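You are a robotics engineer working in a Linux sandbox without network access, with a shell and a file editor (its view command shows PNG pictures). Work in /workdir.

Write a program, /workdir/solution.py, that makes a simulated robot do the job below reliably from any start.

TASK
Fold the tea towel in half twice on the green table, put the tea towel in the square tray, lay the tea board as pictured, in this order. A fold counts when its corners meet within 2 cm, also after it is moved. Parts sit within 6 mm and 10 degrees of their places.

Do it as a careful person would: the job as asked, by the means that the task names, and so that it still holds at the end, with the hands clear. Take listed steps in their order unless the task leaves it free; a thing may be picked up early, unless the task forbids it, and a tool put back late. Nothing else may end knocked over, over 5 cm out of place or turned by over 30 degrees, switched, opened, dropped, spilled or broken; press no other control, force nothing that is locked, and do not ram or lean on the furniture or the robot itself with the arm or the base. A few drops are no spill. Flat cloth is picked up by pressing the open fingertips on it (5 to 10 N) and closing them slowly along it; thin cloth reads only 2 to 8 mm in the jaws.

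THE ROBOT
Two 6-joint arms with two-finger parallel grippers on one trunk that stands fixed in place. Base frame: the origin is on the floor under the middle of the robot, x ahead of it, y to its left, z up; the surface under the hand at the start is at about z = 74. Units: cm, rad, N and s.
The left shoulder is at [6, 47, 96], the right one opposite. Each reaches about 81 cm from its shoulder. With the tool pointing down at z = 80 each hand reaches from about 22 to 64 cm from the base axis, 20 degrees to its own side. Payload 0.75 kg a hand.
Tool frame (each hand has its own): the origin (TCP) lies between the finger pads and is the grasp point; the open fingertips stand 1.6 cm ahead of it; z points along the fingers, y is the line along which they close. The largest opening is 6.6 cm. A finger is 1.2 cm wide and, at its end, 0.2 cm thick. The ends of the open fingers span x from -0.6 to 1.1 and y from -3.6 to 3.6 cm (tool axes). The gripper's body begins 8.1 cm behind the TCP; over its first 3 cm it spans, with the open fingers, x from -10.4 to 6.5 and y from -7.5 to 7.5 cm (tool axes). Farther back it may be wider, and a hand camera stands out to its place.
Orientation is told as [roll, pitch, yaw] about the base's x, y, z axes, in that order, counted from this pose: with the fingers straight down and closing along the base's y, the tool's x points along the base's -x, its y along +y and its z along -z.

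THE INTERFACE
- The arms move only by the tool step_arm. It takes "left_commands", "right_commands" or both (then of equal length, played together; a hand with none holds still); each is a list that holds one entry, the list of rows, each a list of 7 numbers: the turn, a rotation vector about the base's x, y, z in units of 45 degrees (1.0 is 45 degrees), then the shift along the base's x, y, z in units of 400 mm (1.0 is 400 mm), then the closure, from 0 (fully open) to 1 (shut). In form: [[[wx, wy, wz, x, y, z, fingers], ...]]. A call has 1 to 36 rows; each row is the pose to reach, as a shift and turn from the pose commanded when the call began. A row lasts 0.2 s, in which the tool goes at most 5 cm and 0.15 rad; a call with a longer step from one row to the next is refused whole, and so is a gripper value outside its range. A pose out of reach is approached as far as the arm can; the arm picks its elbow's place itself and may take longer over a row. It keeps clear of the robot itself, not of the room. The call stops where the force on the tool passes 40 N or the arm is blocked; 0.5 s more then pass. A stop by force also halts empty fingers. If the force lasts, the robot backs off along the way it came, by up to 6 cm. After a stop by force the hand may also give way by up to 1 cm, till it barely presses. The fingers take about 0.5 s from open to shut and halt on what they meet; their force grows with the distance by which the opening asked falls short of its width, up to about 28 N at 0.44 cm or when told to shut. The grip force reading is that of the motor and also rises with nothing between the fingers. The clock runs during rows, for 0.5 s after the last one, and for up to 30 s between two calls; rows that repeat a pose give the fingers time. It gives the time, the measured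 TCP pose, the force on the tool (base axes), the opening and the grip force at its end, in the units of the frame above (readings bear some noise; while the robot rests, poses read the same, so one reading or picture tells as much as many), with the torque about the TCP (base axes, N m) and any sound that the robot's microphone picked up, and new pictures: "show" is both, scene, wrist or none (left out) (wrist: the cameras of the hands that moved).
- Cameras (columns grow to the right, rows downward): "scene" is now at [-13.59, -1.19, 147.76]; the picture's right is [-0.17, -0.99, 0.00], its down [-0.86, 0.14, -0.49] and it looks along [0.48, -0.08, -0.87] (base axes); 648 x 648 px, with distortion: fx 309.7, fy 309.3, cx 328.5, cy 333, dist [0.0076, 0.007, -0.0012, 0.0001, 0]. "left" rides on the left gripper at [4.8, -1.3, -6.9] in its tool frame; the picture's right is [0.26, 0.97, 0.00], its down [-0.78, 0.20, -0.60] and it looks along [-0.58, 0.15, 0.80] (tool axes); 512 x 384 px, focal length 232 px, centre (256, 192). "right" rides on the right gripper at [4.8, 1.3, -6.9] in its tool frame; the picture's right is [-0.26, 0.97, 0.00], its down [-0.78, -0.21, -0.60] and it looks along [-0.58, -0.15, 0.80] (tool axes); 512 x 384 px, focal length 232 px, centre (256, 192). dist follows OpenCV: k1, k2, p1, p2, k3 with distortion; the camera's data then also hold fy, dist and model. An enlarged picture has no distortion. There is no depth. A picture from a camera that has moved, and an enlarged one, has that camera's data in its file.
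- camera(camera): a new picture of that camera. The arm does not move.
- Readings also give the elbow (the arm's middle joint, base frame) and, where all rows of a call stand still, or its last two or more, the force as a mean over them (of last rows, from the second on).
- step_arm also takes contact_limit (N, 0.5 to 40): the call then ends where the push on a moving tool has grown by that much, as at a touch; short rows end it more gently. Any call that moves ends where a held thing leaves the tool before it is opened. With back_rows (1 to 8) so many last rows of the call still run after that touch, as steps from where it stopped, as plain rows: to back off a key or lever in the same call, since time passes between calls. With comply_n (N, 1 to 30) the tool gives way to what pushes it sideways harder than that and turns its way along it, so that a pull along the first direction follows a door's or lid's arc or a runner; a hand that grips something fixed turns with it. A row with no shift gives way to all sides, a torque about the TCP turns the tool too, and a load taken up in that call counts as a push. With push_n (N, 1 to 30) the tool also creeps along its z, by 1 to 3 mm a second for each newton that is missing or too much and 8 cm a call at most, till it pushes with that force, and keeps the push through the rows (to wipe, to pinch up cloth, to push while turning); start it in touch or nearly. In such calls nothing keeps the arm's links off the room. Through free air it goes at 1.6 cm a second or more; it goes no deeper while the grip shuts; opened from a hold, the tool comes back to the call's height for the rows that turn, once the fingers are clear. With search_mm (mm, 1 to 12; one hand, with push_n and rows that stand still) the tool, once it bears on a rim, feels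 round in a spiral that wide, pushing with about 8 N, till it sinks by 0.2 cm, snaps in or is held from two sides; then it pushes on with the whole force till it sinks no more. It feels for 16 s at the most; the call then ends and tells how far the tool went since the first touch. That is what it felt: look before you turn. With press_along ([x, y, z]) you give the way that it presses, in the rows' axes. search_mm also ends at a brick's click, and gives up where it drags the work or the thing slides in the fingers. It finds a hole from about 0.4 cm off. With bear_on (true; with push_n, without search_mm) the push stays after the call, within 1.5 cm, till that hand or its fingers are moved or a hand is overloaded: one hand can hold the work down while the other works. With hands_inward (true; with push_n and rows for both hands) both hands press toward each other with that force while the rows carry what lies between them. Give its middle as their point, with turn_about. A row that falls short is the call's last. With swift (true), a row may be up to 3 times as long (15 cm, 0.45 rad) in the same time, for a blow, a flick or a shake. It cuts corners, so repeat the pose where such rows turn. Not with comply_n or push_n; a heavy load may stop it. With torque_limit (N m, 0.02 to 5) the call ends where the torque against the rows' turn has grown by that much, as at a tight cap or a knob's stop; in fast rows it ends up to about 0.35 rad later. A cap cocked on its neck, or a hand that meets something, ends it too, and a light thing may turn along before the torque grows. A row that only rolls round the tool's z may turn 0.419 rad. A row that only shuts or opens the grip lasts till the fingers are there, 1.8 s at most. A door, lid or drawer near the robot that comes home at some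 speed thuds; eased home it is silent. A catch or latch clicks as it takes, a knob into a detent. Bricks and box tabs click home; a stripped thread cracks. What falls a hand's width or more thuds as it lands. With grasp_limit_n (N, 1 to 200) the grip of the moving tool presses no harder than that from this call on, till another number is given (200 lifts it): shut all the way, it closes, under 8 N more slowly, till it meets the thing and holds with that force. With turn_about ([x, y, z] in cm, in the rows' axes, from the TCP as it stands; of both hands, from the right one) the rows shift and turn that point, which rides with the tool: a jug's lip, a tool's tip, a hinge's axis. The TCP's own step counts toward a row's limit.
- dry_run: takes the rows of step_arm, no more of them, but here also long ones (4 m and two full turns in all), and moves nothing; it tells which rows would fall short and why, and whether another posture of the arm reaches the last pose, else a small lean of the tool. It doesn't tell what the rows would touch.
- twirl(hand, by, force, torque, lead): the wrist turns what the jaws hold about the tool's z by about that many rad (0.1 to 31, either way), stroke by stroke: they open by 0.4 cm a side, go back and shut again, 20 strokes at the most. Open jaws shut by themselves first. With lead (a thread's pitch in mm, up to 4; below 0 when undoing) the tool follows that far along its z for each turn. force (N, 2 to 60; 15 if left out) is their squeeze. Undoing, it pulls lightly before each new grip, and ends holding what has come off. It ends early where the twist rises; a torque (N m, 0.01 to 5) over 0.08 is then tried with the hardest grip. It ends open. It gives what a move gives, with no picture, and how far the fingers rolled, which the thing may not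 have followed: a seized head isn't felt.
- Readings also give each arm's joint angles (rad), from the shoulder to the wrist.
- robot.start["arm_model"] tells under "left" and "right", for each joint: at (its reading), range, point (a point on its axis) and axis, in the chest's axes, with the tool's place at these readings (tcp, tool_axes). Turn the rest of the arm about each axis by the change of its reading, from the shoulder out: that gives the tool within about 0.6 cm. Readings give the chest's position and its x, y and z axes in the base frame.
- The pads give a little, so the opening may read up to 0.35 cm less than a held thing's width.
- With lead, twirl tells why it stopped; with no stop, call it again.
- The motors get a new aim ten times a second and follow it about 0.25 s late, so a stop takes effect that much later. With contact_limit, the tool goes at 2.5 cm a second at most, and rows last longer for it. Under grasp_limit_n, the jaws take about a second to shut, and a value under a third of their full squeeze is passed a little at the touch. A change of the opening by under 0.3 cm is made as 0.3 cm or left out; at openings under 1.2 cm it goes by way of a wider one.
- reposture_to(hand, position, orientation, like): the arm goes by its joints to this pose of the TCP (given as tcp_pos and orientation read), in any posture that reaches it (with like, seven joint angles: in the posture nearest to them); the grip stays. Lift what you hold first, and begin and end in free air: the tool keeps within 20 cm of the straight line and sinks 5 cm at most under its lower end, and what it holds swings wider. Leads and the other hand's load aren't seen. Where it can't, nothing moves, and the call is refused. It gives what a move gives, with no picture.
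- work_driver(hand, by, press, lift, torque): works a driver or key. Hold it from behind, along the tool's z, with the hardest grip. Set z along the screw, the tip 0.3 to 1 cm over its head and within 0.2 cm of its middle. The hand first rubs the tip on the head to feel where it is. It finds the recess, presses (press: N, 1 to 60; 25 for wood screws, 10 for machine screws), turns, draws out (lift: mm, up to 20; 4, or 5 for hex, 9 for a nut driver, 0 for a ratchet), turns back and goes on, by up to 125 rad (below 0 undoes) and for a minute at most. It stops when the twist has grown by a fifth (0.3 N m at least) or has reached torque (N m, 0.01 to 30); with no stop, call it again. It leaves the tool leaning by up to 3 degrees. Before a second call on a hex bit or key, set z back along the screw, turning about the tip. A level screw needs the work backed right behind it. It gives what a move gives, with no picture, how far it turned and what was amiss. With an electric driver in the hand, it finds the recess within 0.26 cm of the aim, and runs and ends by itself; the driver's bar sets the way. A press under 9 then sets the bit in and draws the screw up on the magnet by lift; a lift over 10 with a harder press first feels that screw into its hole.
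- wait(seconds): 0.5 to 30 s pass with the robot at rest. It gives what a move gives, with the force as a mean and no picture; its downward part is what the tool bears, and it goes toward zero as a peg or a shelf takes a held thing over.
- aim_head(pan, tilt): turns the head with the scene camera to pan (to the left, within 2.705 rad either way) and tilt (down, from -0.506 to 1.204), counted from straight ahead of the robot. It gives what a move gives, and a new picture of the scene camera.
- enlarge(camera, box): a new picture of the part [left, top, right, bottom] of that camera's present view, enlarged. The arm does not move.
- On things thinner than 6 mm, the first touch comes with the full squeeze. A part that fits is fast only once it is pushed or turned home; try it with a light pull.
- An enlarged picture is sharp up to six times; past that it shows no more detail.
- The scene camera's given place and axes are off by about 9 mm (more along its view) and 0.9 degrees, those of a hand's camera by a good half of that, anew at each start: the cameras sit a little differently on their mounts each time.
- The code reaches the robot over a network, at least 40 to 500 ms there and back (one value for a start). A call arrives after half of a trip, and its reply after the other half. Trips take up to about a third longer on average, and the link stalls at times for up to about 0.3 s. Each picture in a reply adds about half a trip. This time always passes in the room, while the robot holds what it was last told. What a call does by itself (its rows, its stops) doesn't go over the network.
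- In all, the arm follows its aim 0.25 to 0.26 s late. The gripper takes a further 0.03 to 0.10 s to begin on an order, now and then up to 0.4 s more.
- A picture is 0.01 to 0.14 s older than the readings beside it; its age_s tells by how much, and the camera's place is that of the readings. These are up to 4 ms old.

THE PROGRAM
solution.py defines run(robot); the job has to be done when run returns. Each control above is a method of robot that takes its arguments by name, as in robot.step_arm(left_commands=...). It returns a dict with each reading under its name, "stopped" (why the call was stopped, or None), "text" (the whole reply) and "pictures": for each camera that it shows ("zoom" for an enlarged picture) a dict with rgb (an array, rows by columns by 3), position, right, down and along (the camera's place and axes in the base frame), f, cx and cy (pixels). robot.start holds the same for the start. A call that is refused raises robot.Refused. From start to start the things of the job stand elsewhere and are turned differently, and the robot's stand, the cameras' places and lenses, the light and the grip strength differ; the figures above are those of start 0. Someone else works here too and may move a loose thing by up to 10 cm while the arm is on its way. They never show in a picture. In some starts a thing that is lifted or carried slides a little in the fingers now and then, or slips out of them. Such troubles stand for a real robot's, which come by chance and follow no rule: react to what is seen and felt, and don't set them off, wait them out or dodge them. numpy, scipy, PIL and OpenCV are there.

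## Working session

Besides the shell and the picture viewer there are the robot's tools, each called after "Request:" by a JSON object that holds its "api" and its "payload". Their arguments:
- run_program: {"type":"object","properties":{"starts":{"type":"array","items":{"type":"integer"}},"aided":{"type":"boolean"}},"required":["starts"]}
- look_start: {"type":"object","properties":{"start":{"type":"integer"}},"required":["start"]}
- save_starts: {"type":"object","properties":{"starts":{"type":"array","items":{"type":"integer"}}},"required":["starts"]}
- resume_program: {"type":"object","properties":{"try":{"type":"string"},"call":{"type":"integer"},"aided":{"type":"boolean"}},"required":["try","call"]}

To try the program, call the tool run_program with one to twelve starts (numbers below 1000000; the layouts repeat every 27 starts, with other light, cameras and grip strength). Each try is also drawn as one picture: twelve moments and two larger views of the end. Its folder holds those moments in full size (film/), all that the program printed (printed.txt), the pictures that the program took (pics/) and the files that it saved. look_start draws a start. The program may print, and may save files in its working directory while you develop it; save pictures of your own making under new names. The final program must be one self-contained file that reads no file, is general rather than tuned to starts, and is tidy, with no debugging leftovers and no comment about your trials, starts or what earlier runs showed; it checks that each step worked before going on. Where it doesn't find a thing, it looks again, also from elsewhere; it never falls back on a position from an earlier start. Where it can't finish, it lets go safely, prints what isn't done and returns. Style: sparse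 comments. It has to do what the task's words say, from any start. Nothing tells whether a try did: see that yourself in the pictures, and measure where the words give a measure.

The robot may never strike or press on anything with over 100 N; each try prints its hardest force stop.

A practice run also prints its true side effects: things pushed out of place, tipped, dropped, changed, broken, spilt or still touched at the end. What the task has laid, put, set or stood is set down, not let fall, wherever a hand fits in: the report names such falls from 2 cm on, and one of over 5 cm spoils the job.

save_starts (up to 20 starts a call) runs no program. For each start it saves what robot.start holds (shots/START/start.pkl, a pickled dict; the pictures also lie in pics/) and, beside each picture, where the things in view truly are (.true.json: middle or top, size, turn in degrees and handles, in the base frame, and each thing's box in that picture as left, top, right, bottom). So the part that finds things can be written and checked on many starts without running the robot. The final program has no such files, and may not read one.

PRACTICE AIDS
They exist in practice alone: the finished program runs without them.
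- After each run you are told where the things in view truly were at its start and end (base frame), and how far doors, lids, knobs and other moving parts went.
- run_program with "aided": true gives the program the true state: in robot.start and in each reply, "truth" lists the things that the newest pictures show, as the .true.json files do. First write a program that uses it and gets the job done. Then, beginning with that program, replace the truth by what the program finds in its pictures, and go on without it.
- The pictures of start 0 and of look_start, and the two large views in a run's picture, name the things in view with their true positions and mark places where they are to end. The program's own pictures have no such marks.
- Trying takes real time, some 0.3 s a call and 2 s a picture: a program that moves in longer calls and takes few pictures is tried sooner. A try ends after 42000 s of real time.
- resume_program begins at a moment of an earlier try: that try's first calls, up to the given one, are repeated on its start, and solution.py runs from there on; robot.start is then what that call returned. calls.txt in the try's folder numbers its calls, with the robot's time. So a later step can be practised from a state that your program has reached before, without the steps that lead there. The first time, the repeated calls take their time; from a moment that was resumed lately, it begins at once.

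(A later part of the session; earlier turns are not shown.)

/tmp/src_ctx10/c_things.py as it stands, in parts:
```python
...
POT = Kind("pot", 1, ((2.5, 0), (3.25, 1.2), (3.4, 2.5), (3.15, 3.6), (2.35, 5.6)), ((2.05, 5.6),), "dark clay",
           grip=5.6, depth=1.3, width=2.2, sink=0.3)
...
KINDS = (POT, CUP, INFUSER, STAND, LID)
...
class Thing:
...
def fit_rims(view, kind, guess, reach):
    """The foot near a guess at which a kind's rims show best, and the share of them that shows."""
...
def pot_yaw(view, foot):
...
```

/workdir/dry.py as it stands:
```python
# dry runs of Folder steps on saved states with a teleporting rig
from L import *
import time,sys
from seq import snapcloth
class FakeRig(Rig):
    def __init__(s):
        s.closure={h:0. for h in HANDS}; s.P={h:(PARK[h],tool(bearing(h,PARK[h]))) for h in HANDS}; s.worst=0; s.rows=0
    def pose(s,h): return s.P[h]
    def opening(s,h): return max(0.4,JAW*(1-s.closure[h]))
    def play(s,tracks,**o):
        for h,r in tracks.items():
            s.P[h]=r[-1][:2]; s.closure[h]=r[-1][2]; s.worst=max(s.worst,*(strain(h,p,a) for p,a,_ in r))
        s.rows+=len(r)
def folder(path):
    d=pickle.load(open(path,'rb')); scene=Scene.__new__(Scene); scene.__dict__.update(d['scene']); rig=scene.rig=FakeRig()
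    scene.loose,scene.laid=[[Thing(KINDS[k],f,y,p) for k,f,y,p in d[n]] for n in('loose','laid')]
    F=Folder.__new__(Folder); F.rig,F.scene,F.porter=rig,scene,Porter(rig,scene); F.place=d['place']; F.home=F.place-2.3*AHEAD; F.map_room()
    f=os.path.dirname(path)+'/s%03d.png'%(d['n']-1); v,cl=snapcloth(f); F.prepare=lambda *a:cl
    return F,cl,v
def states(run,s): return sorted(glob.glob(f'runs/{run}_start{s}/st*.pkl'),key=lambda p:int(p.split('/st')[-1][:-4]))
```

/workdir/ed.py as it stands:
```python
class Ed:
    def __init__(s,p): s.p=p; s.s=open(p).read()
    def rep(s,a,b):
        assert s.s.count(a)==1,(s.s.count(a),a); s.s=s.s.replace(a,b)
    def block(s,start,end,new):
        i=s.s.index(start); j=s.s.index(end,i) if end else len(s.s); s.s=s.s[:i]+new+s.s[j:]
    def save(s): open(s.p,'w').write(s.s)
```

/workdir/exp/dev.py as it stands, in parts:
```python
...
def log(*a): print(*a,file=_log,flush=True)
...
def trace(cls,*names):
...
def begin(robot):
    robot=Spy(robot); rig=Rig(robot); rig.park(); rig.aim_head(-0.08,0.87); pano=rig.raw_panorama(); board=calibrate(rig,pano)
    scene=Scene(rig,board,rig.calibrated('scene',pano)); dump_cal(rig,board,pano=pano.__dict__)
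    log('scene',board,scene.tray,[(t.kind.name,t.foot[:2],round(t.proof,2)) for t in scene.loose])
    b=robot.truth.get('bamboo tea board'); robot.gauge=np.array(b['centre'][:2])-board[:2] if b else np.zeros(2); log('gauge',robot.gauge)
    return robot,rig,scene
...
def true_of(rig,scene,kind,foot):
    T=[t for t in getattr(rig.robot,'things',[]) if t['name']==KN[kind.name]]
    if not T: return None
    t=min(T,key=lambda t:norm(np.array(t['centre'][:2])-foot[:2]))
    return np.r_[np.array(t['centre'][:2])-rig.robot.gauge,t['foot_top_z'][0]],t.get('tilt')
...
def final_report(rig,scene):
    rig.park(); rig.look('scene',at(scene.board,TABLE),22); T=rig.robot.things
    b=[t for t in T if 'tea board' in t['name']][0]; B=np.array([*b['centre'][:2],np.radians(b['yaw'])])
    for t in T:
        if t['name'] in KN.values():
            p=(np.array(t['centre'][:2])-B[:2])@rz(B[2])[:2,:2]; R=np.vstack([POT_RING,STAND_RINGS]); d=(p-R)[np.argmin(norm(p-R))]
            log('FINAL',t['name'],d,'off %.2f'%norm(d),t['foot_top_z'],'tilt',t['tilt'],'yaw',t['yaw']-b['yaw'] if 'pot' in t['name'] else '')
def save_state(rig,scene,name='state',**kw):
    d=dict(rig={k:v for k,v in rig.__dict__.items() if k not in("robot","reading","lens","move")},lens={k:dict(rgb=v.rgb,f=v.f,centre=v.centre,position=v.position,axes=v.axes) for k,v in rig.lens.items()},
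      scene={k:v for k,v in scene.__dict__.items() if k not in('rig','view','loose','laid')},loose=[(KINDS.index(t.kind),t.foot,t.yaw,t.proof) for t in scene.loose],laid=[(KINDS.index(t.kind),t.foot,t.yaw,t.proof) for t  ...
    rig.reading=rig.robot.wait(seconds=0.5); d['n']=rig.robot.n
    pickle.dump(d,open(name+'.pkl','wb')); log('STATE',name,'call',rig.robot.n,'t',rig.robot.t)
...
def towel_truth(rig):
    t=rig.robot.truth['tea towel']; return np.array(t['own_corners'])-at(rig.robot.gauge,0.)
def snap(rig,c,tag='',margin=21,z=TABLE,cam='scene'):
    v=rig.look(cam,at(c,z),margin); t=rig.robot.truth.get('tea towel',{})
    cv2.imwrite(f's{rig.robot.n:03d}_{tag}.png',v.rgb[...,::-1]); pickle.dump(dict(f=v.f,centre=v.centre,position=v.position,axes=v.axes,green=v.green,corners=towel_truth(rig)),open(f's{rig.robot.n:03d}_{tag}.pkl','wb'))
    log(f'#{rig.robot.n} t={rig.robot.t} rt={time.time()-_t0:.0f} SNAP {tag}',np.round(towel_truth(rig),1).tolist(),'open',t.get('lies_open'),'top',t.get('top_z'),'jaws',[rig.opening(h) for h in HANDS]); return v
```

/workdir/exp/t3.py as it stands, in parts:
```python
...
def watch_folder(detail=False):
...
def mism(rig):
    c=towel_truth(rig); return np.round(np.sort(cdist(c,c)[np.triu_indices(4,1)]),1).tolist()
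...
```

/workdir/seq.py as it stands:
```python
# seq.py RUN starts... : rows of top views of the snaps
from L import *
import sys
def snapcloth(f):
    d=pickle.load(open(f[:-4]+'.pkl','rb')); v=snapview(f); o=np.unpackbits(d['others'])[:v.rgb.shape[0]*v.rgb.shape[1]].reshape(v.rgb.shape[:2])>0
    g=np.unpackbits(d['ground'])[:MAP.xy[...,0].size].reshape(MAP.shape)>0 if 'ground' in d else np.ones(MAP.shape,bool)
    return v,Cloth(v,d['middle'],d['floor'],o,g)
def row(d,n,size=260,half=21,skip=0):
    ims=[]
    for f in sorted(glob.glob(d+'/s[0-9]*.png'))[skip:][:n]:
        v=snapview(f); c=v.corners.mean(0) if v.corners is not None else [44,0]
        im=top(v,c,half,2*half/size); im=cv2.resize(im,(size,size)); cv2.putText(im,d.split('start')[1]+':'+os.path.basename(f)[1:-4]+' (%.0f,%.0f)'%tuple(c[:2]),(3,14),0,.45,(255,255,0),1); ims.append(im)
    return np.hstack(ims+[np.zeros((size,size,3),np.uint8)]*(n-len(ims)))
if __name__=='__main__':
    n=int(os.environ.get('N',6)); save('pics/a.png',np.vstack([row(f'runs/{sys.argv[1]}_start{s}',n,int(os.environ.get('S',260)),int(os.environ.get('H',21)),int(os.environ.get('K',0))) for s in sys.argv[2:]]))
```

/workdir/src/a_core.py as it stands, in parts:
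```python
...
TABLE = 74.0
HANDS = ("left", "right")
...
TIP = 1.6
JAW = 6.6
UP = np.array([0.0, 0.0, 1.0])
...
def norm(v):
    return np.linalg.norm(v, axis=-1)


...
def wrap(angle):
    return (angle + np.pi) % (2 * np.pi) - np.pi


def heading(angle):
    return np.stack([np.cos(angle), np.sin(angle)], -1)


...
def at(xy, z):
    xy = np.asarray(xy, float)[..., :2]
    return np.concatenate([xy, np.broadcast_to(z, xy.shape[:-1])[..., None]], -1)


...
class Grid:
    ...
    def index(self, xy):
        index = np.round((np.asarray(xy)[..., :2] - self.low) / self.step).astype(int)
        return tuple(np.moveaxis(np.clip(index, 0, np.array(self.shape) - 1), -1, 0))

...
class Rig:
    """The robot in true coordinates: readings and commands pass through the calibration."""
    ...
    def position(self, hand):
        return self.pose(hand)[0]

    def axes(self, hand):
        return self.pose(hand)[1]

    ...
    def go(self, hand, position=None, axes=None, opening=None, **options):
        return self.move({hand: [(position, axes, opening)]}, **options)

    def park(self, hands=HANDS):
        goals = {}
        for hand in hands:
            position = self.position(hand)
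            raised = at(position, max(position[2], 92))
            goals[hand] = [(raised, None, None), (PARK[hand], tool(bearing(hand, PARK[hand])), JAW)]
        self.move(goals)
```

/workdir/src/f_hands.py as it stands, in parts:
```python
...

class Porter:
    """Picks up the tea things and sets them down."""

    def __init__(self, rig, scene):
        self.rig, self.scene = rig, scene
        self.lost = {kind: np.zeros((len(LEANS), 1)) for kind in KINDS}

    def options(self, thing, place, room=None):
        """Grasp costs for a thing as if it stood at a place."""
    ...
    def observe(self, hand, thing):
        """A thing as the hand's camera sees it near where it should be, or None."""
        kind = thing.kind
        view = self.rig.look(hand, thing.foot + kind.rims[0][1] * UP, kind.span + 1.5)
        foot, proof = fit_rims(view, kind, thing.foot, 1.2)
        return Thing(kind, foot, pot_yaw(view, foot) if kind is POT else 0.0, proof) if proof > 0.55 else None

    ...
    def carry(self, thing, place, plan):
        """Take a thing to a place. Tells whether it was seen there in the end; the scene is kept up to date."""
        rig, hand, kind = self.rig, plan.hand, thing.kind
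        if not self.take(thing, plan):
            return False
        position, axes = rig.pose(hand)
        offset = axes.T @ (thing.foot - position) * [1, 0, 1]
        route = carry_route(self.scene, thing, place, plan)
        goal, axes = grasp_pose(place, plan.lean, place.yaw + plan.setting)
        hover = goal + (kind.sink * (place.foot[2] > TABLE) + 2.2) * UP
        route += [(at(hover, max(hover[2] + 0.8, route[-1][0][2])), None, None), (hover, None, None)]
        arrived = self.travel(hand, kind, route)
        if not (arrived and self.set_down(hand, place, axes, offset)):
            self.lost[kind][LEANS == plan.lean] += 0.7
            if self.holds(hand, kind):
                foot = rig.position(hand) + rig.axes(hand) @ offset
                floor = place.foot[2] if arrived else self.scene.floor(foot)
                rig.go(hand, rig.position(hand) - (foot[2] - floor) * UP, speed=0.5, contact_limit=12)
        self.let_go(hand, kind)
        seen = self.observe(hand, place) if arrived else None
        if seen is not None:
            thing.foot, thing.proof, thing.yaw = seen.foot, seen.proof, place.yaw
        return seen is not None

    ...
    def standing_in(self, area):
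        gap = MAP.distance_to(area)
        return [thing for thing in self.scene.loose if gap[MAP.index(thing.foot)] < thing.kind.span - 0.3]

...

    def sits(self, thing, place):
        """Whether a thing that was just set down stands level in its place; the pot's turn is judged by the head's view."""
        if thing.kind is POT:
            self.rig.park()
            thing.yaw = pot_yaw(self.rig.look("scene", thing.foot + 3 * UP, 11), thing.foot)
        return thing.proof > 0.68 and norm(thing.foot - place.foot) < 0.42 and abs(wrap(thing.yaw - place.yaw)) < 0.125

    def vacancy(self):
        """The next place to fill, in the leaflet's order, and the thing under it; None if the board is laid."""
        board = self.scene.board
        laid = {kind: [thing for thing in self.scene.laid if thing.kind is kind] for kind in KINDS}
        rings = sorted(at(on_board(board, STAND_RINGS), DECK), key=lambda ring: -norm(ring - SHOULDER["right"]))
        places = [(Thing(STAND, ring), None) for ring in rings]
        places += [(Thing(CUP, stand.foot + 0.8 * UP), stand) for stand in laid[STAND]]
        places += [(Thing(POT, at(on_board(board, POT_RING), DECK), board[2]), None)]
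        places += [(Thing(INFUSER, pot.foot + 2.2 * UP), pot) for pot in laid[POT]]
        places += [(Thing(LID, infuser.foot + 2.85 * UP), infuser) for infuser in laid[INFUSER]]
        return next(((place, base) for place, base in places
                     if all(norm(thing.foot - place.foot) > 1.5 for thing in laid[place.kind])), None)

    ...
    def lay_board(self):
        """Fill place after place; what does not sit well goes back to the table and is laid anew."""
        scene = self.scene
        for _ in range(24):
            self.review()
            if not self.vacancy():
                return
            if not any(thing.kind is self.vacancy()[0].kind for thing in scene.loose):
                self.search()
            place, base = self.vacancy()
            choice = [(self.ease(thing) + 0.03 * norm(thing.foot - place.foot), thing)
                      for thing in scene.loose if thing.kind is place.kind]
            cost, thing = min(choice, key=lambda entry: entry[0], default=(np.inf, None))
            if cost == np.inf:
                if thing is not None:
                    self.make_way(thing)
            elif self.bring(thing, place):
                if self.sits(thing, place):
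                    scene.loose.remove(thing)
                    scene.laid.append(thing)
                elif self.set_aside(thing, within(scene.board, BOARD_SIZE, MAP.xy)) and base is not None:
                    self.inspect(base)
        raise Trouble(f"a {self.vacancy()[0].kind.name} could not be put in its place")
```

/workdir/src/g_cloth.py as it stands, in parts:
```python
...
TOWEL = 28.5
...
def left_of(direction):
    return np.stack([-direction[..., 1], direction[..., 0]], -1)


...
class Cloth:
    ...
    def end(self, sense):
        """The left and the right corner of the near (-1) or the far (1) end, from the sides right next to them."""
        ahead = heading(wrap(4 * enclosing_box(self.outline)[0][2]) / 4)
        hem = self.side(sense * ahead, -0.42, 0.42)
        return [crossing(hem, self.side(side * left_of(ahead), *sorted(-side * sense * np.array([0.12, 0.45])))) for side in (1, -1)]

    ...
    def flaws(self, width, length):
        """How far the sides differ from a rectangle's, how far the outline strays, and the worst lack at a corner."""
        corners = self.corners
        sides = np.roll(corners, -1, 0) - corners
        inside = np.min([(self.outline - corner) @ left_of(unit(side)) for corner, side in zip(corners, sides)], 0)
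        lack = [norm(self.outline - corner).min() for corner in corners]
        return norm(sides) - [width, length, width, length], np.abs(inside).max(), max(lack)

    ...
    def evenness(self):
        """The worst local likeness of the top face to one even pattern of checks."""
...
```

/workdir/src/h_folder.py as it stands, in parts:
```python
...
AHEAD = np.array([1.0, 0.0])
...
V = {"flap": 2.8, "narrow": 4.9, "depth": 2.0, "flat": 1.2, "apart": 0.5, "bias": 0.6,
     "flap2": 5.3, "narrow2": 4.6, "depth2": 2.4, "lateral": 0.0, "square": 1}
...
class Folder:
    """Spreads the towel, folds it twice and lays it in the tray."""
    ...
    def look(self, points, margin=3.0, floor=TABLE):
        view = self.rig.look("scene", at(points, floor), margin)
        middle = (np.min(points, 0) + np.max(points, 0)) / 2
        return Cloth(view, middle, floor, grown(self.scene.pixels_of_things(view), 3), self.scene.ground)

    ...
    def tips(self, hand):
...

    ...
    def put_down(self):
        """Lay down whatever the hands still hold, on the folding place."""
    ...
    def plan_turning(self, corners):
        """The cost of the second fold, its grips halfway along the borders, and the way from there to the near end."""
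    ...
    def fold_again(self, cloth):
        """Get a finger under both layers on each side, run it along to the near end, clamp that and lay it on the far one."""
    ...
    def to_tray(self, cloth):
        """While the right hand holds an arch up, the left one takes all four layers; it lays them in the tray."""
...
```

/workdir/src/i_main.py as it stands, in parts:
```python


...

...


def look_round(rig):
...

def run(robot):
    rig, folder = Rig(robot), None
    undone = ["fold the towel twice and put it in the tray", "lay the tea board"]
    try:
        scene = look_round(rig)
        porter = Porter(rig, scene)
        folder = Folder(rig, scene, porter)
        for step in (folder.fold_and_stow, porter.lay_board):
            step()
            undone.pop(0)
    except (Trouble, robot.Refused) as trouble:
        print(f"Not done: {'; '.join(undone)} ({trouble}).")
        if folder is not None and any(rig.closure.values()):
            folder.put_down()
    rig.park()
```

```bash
cd /workdir && python3 - <<'E'
from ed import Ed
e=Ed('src/f_hands.py')
e.rep('''        return Thing(kind, foot, pot_yaw(view, foot) if kind is POT else 0.0, proof) if proof > 0.55 else None''','''        return replace(thing, foot=foot, proof=proof) if proof > 0.55 else None''')
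e.rep('''            thing.foot, thing.proof, thing.yaw = seen.foot, seen.proof, place.yaw
''','''            thing.foot, thing.proof = seen.foot, seen.proof
            if kind is POT:
                rig.park()
                view = rig.look("scene", thing.foot + 3 * UP, 11)
                thing.yaw = pot_yaw(view, fit_rims(view, POT, thing.foot, 0.6)[0])
''')
e.block('    def sits(self','    def vacancy(self','')
e.rep('''                if self.sits(thing, place):''','''                if sits(thing, place):''')
e.rep('''class Porter:''','''def sits(thing, place):
    """Whether a thing stands in its place, and level: the rims of one that leans do not show well."""
    return thing.proof > 0.68 and norm(thing.foot - place.foot) < 0.42 and abs(wrap(thing.yaw - place.yaw)) < 0.125


class Porter:''')
e.save()
e=Ed('src/i_main.py')
e.rep('''def run(robot):
    rig, folder = Rig(robot), None
''','''def give_up(rig):
    """Lower whatever a hand still grips till it touches, and let go."""
    for hand in HANDS:
        if rig.closure[hand] == 1:
            rig.go(hand, at(rig.position(hand), TABLE + 2.5), contact_limit=15)
            rig.go(hand, opening=min(JAW, rig.opening(hand) + 2), rows=3)


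def run(robot):
    rig = Rig(robot)
''')
e.rep('''        folder = Folder(rig, scene, porter)
        for step in (folder.fold_and_stow, porter.lay_board):''','''        for step in (Folder(rig, scene, porter).fold_and_stow, porter.lay_board):''')
e.rep('''        if folder is not None and any(rig.closure.values()):
            folder.put_down()
''','''        give_up(rig)
''')
e.save()
E
cat > exp/e18.py <<'E'
import os
def rel(rig,out=AHEAD,order=None):
    c=towel_truth(rig); d=c[:,:2]-c[:,:2].mean(0); o=dict(zip('TABU',order))
    return ' '.join(f'{n}({d[o[n]]@out:.1f},{d[o[n]]@left_of(out):.1f},z{c[o[n],2]-TABLE:.1f})' for n in 'ATUB')+' top %.1f'%(rig.robot.truth['tea towel']['top_z']-TABLE)
def layers(c0,far):
    d=c0[:,:2]-c0[:,:2].mean(0); s=1 if far=='right' else -1
    return [int(np.argmax(d@(s*np.array(w)))) for w in ([1,1],[-1,1],[-1,-1],[1,-1])]
def strip_rel(rig,o):
    c=towel_truth(rig); return f'T-A {np.round(c[o[0]]-c[o[1]],1)[:2]} U-B {np.round(c[o[3]]-c[o[2]],1)[:2]}'
def absl(rig,o):
    c=towel_truth(rig)[o]-[0,0,TABLE]; return ' '.join(f'{n}({p[0]:.1f},{p[1]:.1f},z{p[2]:.1f})' for n,p in zip('ATUB',c[[1,0,3,2]]))
def say2(*a): print(*a); log('>>>',*a)
class Enough(Exception): pass
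def start_number(): return int(os.getcwd().split('start')[-1].split('/')[0].split('_')[0]) if 'start' in os.getcwd() else 0
def instrument(robot,rig,scene,F,limit=1e9,cycles=9,shots=True):
    prep=F.prepare; S=dict(k=0,phase=0,last=0,cycle=0,spin=0.)
    def prepare(area=False):
        cl=prep(area); S['k']+=1; save_state(rig,scene,f"st{robot.n+1:03d}",place=F.place,o=S.get('o'))
        log('   area %.2f'%(cl.area/TOWEL**2))
        return cl
    F.prepare=prepare
    def hook(name,f):
        g=getattr(F,name); setattr(F,name,lambda *a,**k:f(g,*a,**k))
    def carrying(g,c): r=g(c); S['spin']=r[2][1]; log('   carrying %.1f'%r[0],round(r[1].pitch,2),round(r[1].yaw,2),np.array(r[2][1:])); return r
    hook('plan_carrying',carrying)
    def turnplan(g,c):
        r=g(c)
        if S['phase']==2: log('   turning %.1f'%r[0],np.round(c,1).tolist())
        return r
    hook('plan_turning',turnplan)
    def halving(g,c,far): r=g(c,far); S.setdefault('fars',{})[far]=r[0]; S['far']=min(S['fars'],key=S['fars'].get); log('   halving',far,r[0],r[2]); return r
    hook('plan_halving',halving)
    def slide(g,gr,s): log('   slide',[(h,x.xy,round(x.pitch,2),np.atleast_2d(s[h])[-1]) for h,x in gr.items()]); return g(gr,s)
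    hook('slide',slide)
    def passes(g,*a):
        if robot.t>limit: raise Enough()
        return g(*a)
    hook('plan_spreading',passes)
    def spread(g):
        S['cycle']+=1
        if S['cycle']>cycles: raise Enough()
        k=S['k']; r=g(); say2('flat after',S['k']-k-1,'t',robot.t); return r
    hook('spread',spread)
    def shot(tag,wrists=''):
        if not shots: return
        hands=HANDS if S['phase']==2 else ['left']; tag=tag if S['phase']==2 else 't'+tag
        tp=[rig.position(h)+TIP*rig.axes(h)[:,2] for h in hands]; m=np.mean(tp,0); snap(rig,m[:2],tag,15,max(TABLE,m[2]-6))
        log('   @',tag,'jaws',*[rig.opening(h) for h in hands],'tips',*[np.round(p-[0,0,TABLE],1) for p in tp],absl(rig,S['o']))
        for h in hands:
            if h[0] in wrists: p=F.tips(h); snap(rig,p[:2],tag+h[0].upper(),6.5,p[2]+1.0,h)
    def phase(n):
        def f(g,*a,**k):
            S['phase']=S['last']=n
            if n==1: S['c0']=towel_truth(rig); S['fars']={}; log('   before',mism(rig))
            try: return g(*a,**k)
            finally:
                S['phase']=0
                if n==1: S['o']=layers(S['c0'],S['far']); log('LAYERS',S['o'])
        return f
    hook('fold_once',phase(1)); hook('fold_again',phase(2)); hook('to_tray',phase(3))
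    def stage(g,cl):
        r=g(cl); o=S['o']
        try: fl=cl.flaws(TOWEL/2,TOWEL/2); fl=f'{np.round(fl[0],1)} {fl[1]:.1f} {fl[2]:.1f} ev {cl.evenness():.2f} corners {np.round(cl.corners,1).tolist()}'
        except Trouble: fl='-'
        log('   @ stage',r,absl(rig,o),fl); m=mism(rig)
        say2(('','fold1','fold2','tray')[S['last']],'stage',r,*((m[1],strip_rel(rig,o)) if m[2]>20 else (m[-1],rel(rig,heading(S['spin']) if S['last']==3 else AHEAD,o))))
        return r
    hook('stage',stage)
    def clamp(g,*a):
        r=g(*a); say2('jaws',[rig.opening(h) for h in a[0]]) if not r else log('   jaws',[rig.opening(h) for h in a[0]]); shot('took','l'); return r
    hook('clamp',clamp)
    def enter(g,*a): r=g(*a); shot('in','lr'); return r
    hook('enter',enter)
    def follow(g,steps,**k):
        r=g(steps,**k)
        if S['phase']==2 and k.get('rows')==3: shot('rise','lr')
        if S['phase']==2 and k.get('rows')==4 or S['phase']==3 and k.get('speed')==1.8: shot('land')
        return r
    hook('follow',follow)
    def pressed(g,grips,push):
        r=g(grips,push)
        if S['phase']>=2: log('      press',*[np.round(F.tips(h)-at(x.xy,x.floor),2) for h,x in grips.items()])
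        if S['phase']==3 and 'left' in grips and shots: p=F.tips('left'); snap(rig,p[:2],'toutL',6.5,p[2]+1.0,'left')
        return r
    hook('press',pressed)
    def turning(g,grips,starts,corners):
        r=g(grips,starts,corners)
        if S['phase']==2 and rig.closure['left']==1: log('   @ aim',np.round(corners,2).tolist(),'starts',starts,'end',[np.round(p+TIP*a[:,2],2) for p,a in r[-1].values()])
        return r
    hook('turning',turning)
    return S
def watch_board():
    trace(Porter,'take','carry','set_aside','search','inspect','set_down','travel','make_way')
    for name in ('observe','in_hand'):
        def w(f,name=name):
            def g(self,hand,a,*b):
                r=f(self,hand,a,*b); kind=a if b else a.kind; exp=b[0] if b else a.foot; got=r if b else (r.foot if r else None)
                t=true_of(self.rig,self.scene,kind,exp)
                log(f'   #{self.rig.robot.n} {name} {kind.name} exp',exp,'seen-exp',None if got is None else got-exp,'true-exp',t and t[0]-exp,'tilt',t and t[1],'' if b or not r else f'proof {r.proof:.2f}','open',self.rig.opening(hand))
                return r
            return g
        setattr(Porter,name,w(getattr(Porter,name)))
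def whole(robot,limit,cycles,shots=True):
    robot,rig,scene=begin(robot); watch_folder(); watch_board(); trace(Folder,'smooth','comb','swivel','retrieve','rub','square_up')
    P=Porter(rig,scene); F=Folder(rig,scene,P); log('zone',F.place); instrument(robot,rig,scene,F,limit,cycles,shots)
    for step in (F.fold_and_stow,P.lay_board):
        try: step()
        except Enough: say2('enough'); rig.park()
        except Trouble as e: say2('trouble',e); give_up(rig)
        except Exception: log(traceback.format_exc()); print('crash'); give_up(rig)
    final_report(rig,scene)
E
cat > exp/r19.py <<'E'
STARTS=[34,37,38,40,42,43,45,46,47,49,31,66]
def run(robot):
    k=STARTS.index(start_number())
    V.update(lateral=0.4*(k%2),square=k//2%2,narrow=(4.9,4.5,4.9)[k%3],depth=(2.0,2.0,1.6)[k%3]); log(V)
    whole(robot,360,1)
E
cat > d10.py <<'E'
from dry import *
for st in ('075_start41/st154','075_start68/st145','075_start30/st213','075_start12/st137','075_start21/st155'):
    F,cl,v=folder(f'runs/{st}.pkl')
    F.look=lambda *a,**k:cl; F.porter.lost={k:0 for k in KINDS}; F.porter.clear=lambda a:print('clear',[t.kind.name for t in F.porter.standing_in(a)])
    t=time.time(); print(st,F.stage(cl), F.plan_turning(np.array([*cl.end(-1), *cl.end(1)[::-1]]))[0],F.fold_again(cl), F.rig.worst, F.rig.rows,time.time()-t)
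F,cl,v=folder('runs/077_start41/st251.pkl'); print(F.stage(cl),F.to_tray(cl), F.rig.worst, F.rig.rows)
F,cl,v=folder('runs/077_start41/st300.pkl'); print(F.stage(cl),cl.middle,F.scene.tray)
E
ls runs/077_start41/*.pkl | grep /st; python3 d10.py
```

```text
runs/077_start41/st251.pkl
runs/077_start41/st300.pkl
075_start41/st154 1 1.1151710348880548 None 1.3023898652456176 181 0.14758014678955078
075_start68/st145 1 1.1976519127497331 None 1.3179461592455874 180 0.14241433143615723
075_start30/st213 1 1.5191852541074833 None 1.4587648666183473 180 0.140305757522583
clear ['cup stand', 'infuser', 'lid']
075_start12/st137 1 inf None 0 0 0.18018484115600586
clear ['cup', 'lid']
075_start21/st155 1 inf None 0 0 0.17943739891052246
2 None 0.5233300261110718 176
3 [56.99 32.51] [56.88 32.88  1.6 ]
```

```bash
cd /workdir && ls && wc -l src/*.py && cat build.sh
```

```text
L.py
an60.py
body.py
body2.py
body3.py
build.sh
calfit.py
calmod.py
calmod2.py
calplan.py
calrep.py
col.py
cv.py
d1.py
d10.py
d11.py
d12.py
d2.py
d3.py
d4.py
d5.py
d6.py
d7.py
d8.py
d9.py
data
det.py
dry.py
ed.py
exp
f1log.py
f2.sh
f2abs.py
f2log.py
fake.py
ff.py
fl.py
fr.py
fz.py
kin.py
kinfit.py
last.sh
lg.sh
log.txt
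mont.py
obs.pkl
off.py
p.py
pick.py
pics
plans.py
potp.py
prof.py
r.sh
runs
sc.py
seq.py
sh.py
shots
show_truth.py
sight.pkl
slots
solution.py
src
start0
t.py
tp.py
tp2.py
tv.py
vis.py
wl.py
wm.py
wm2.py
wm3.py
zones.py
zz.py
   462 src/a_core.py
   195 src/b_board.py
   129 src/c_things.py
   175 src/d_scene.py
   133 src/e_porter.py
   325 src/f_hands.py
   212 src/g_cloth.py
   772 src/h_folder.py
    41 src/i_main.py
  2444 total
#!/bin/bash
# build.sh            -> final; build.sh exp/eN.py -> with dev hooks
cd /workdir
if [ -z "$1" ]; then cat src/*.py > solution.py; else cat src/*.py exp/dev.py "$@" > solution.py; fi
python3 -c "import ast;ast.parse(open('solution.py').read())"
```

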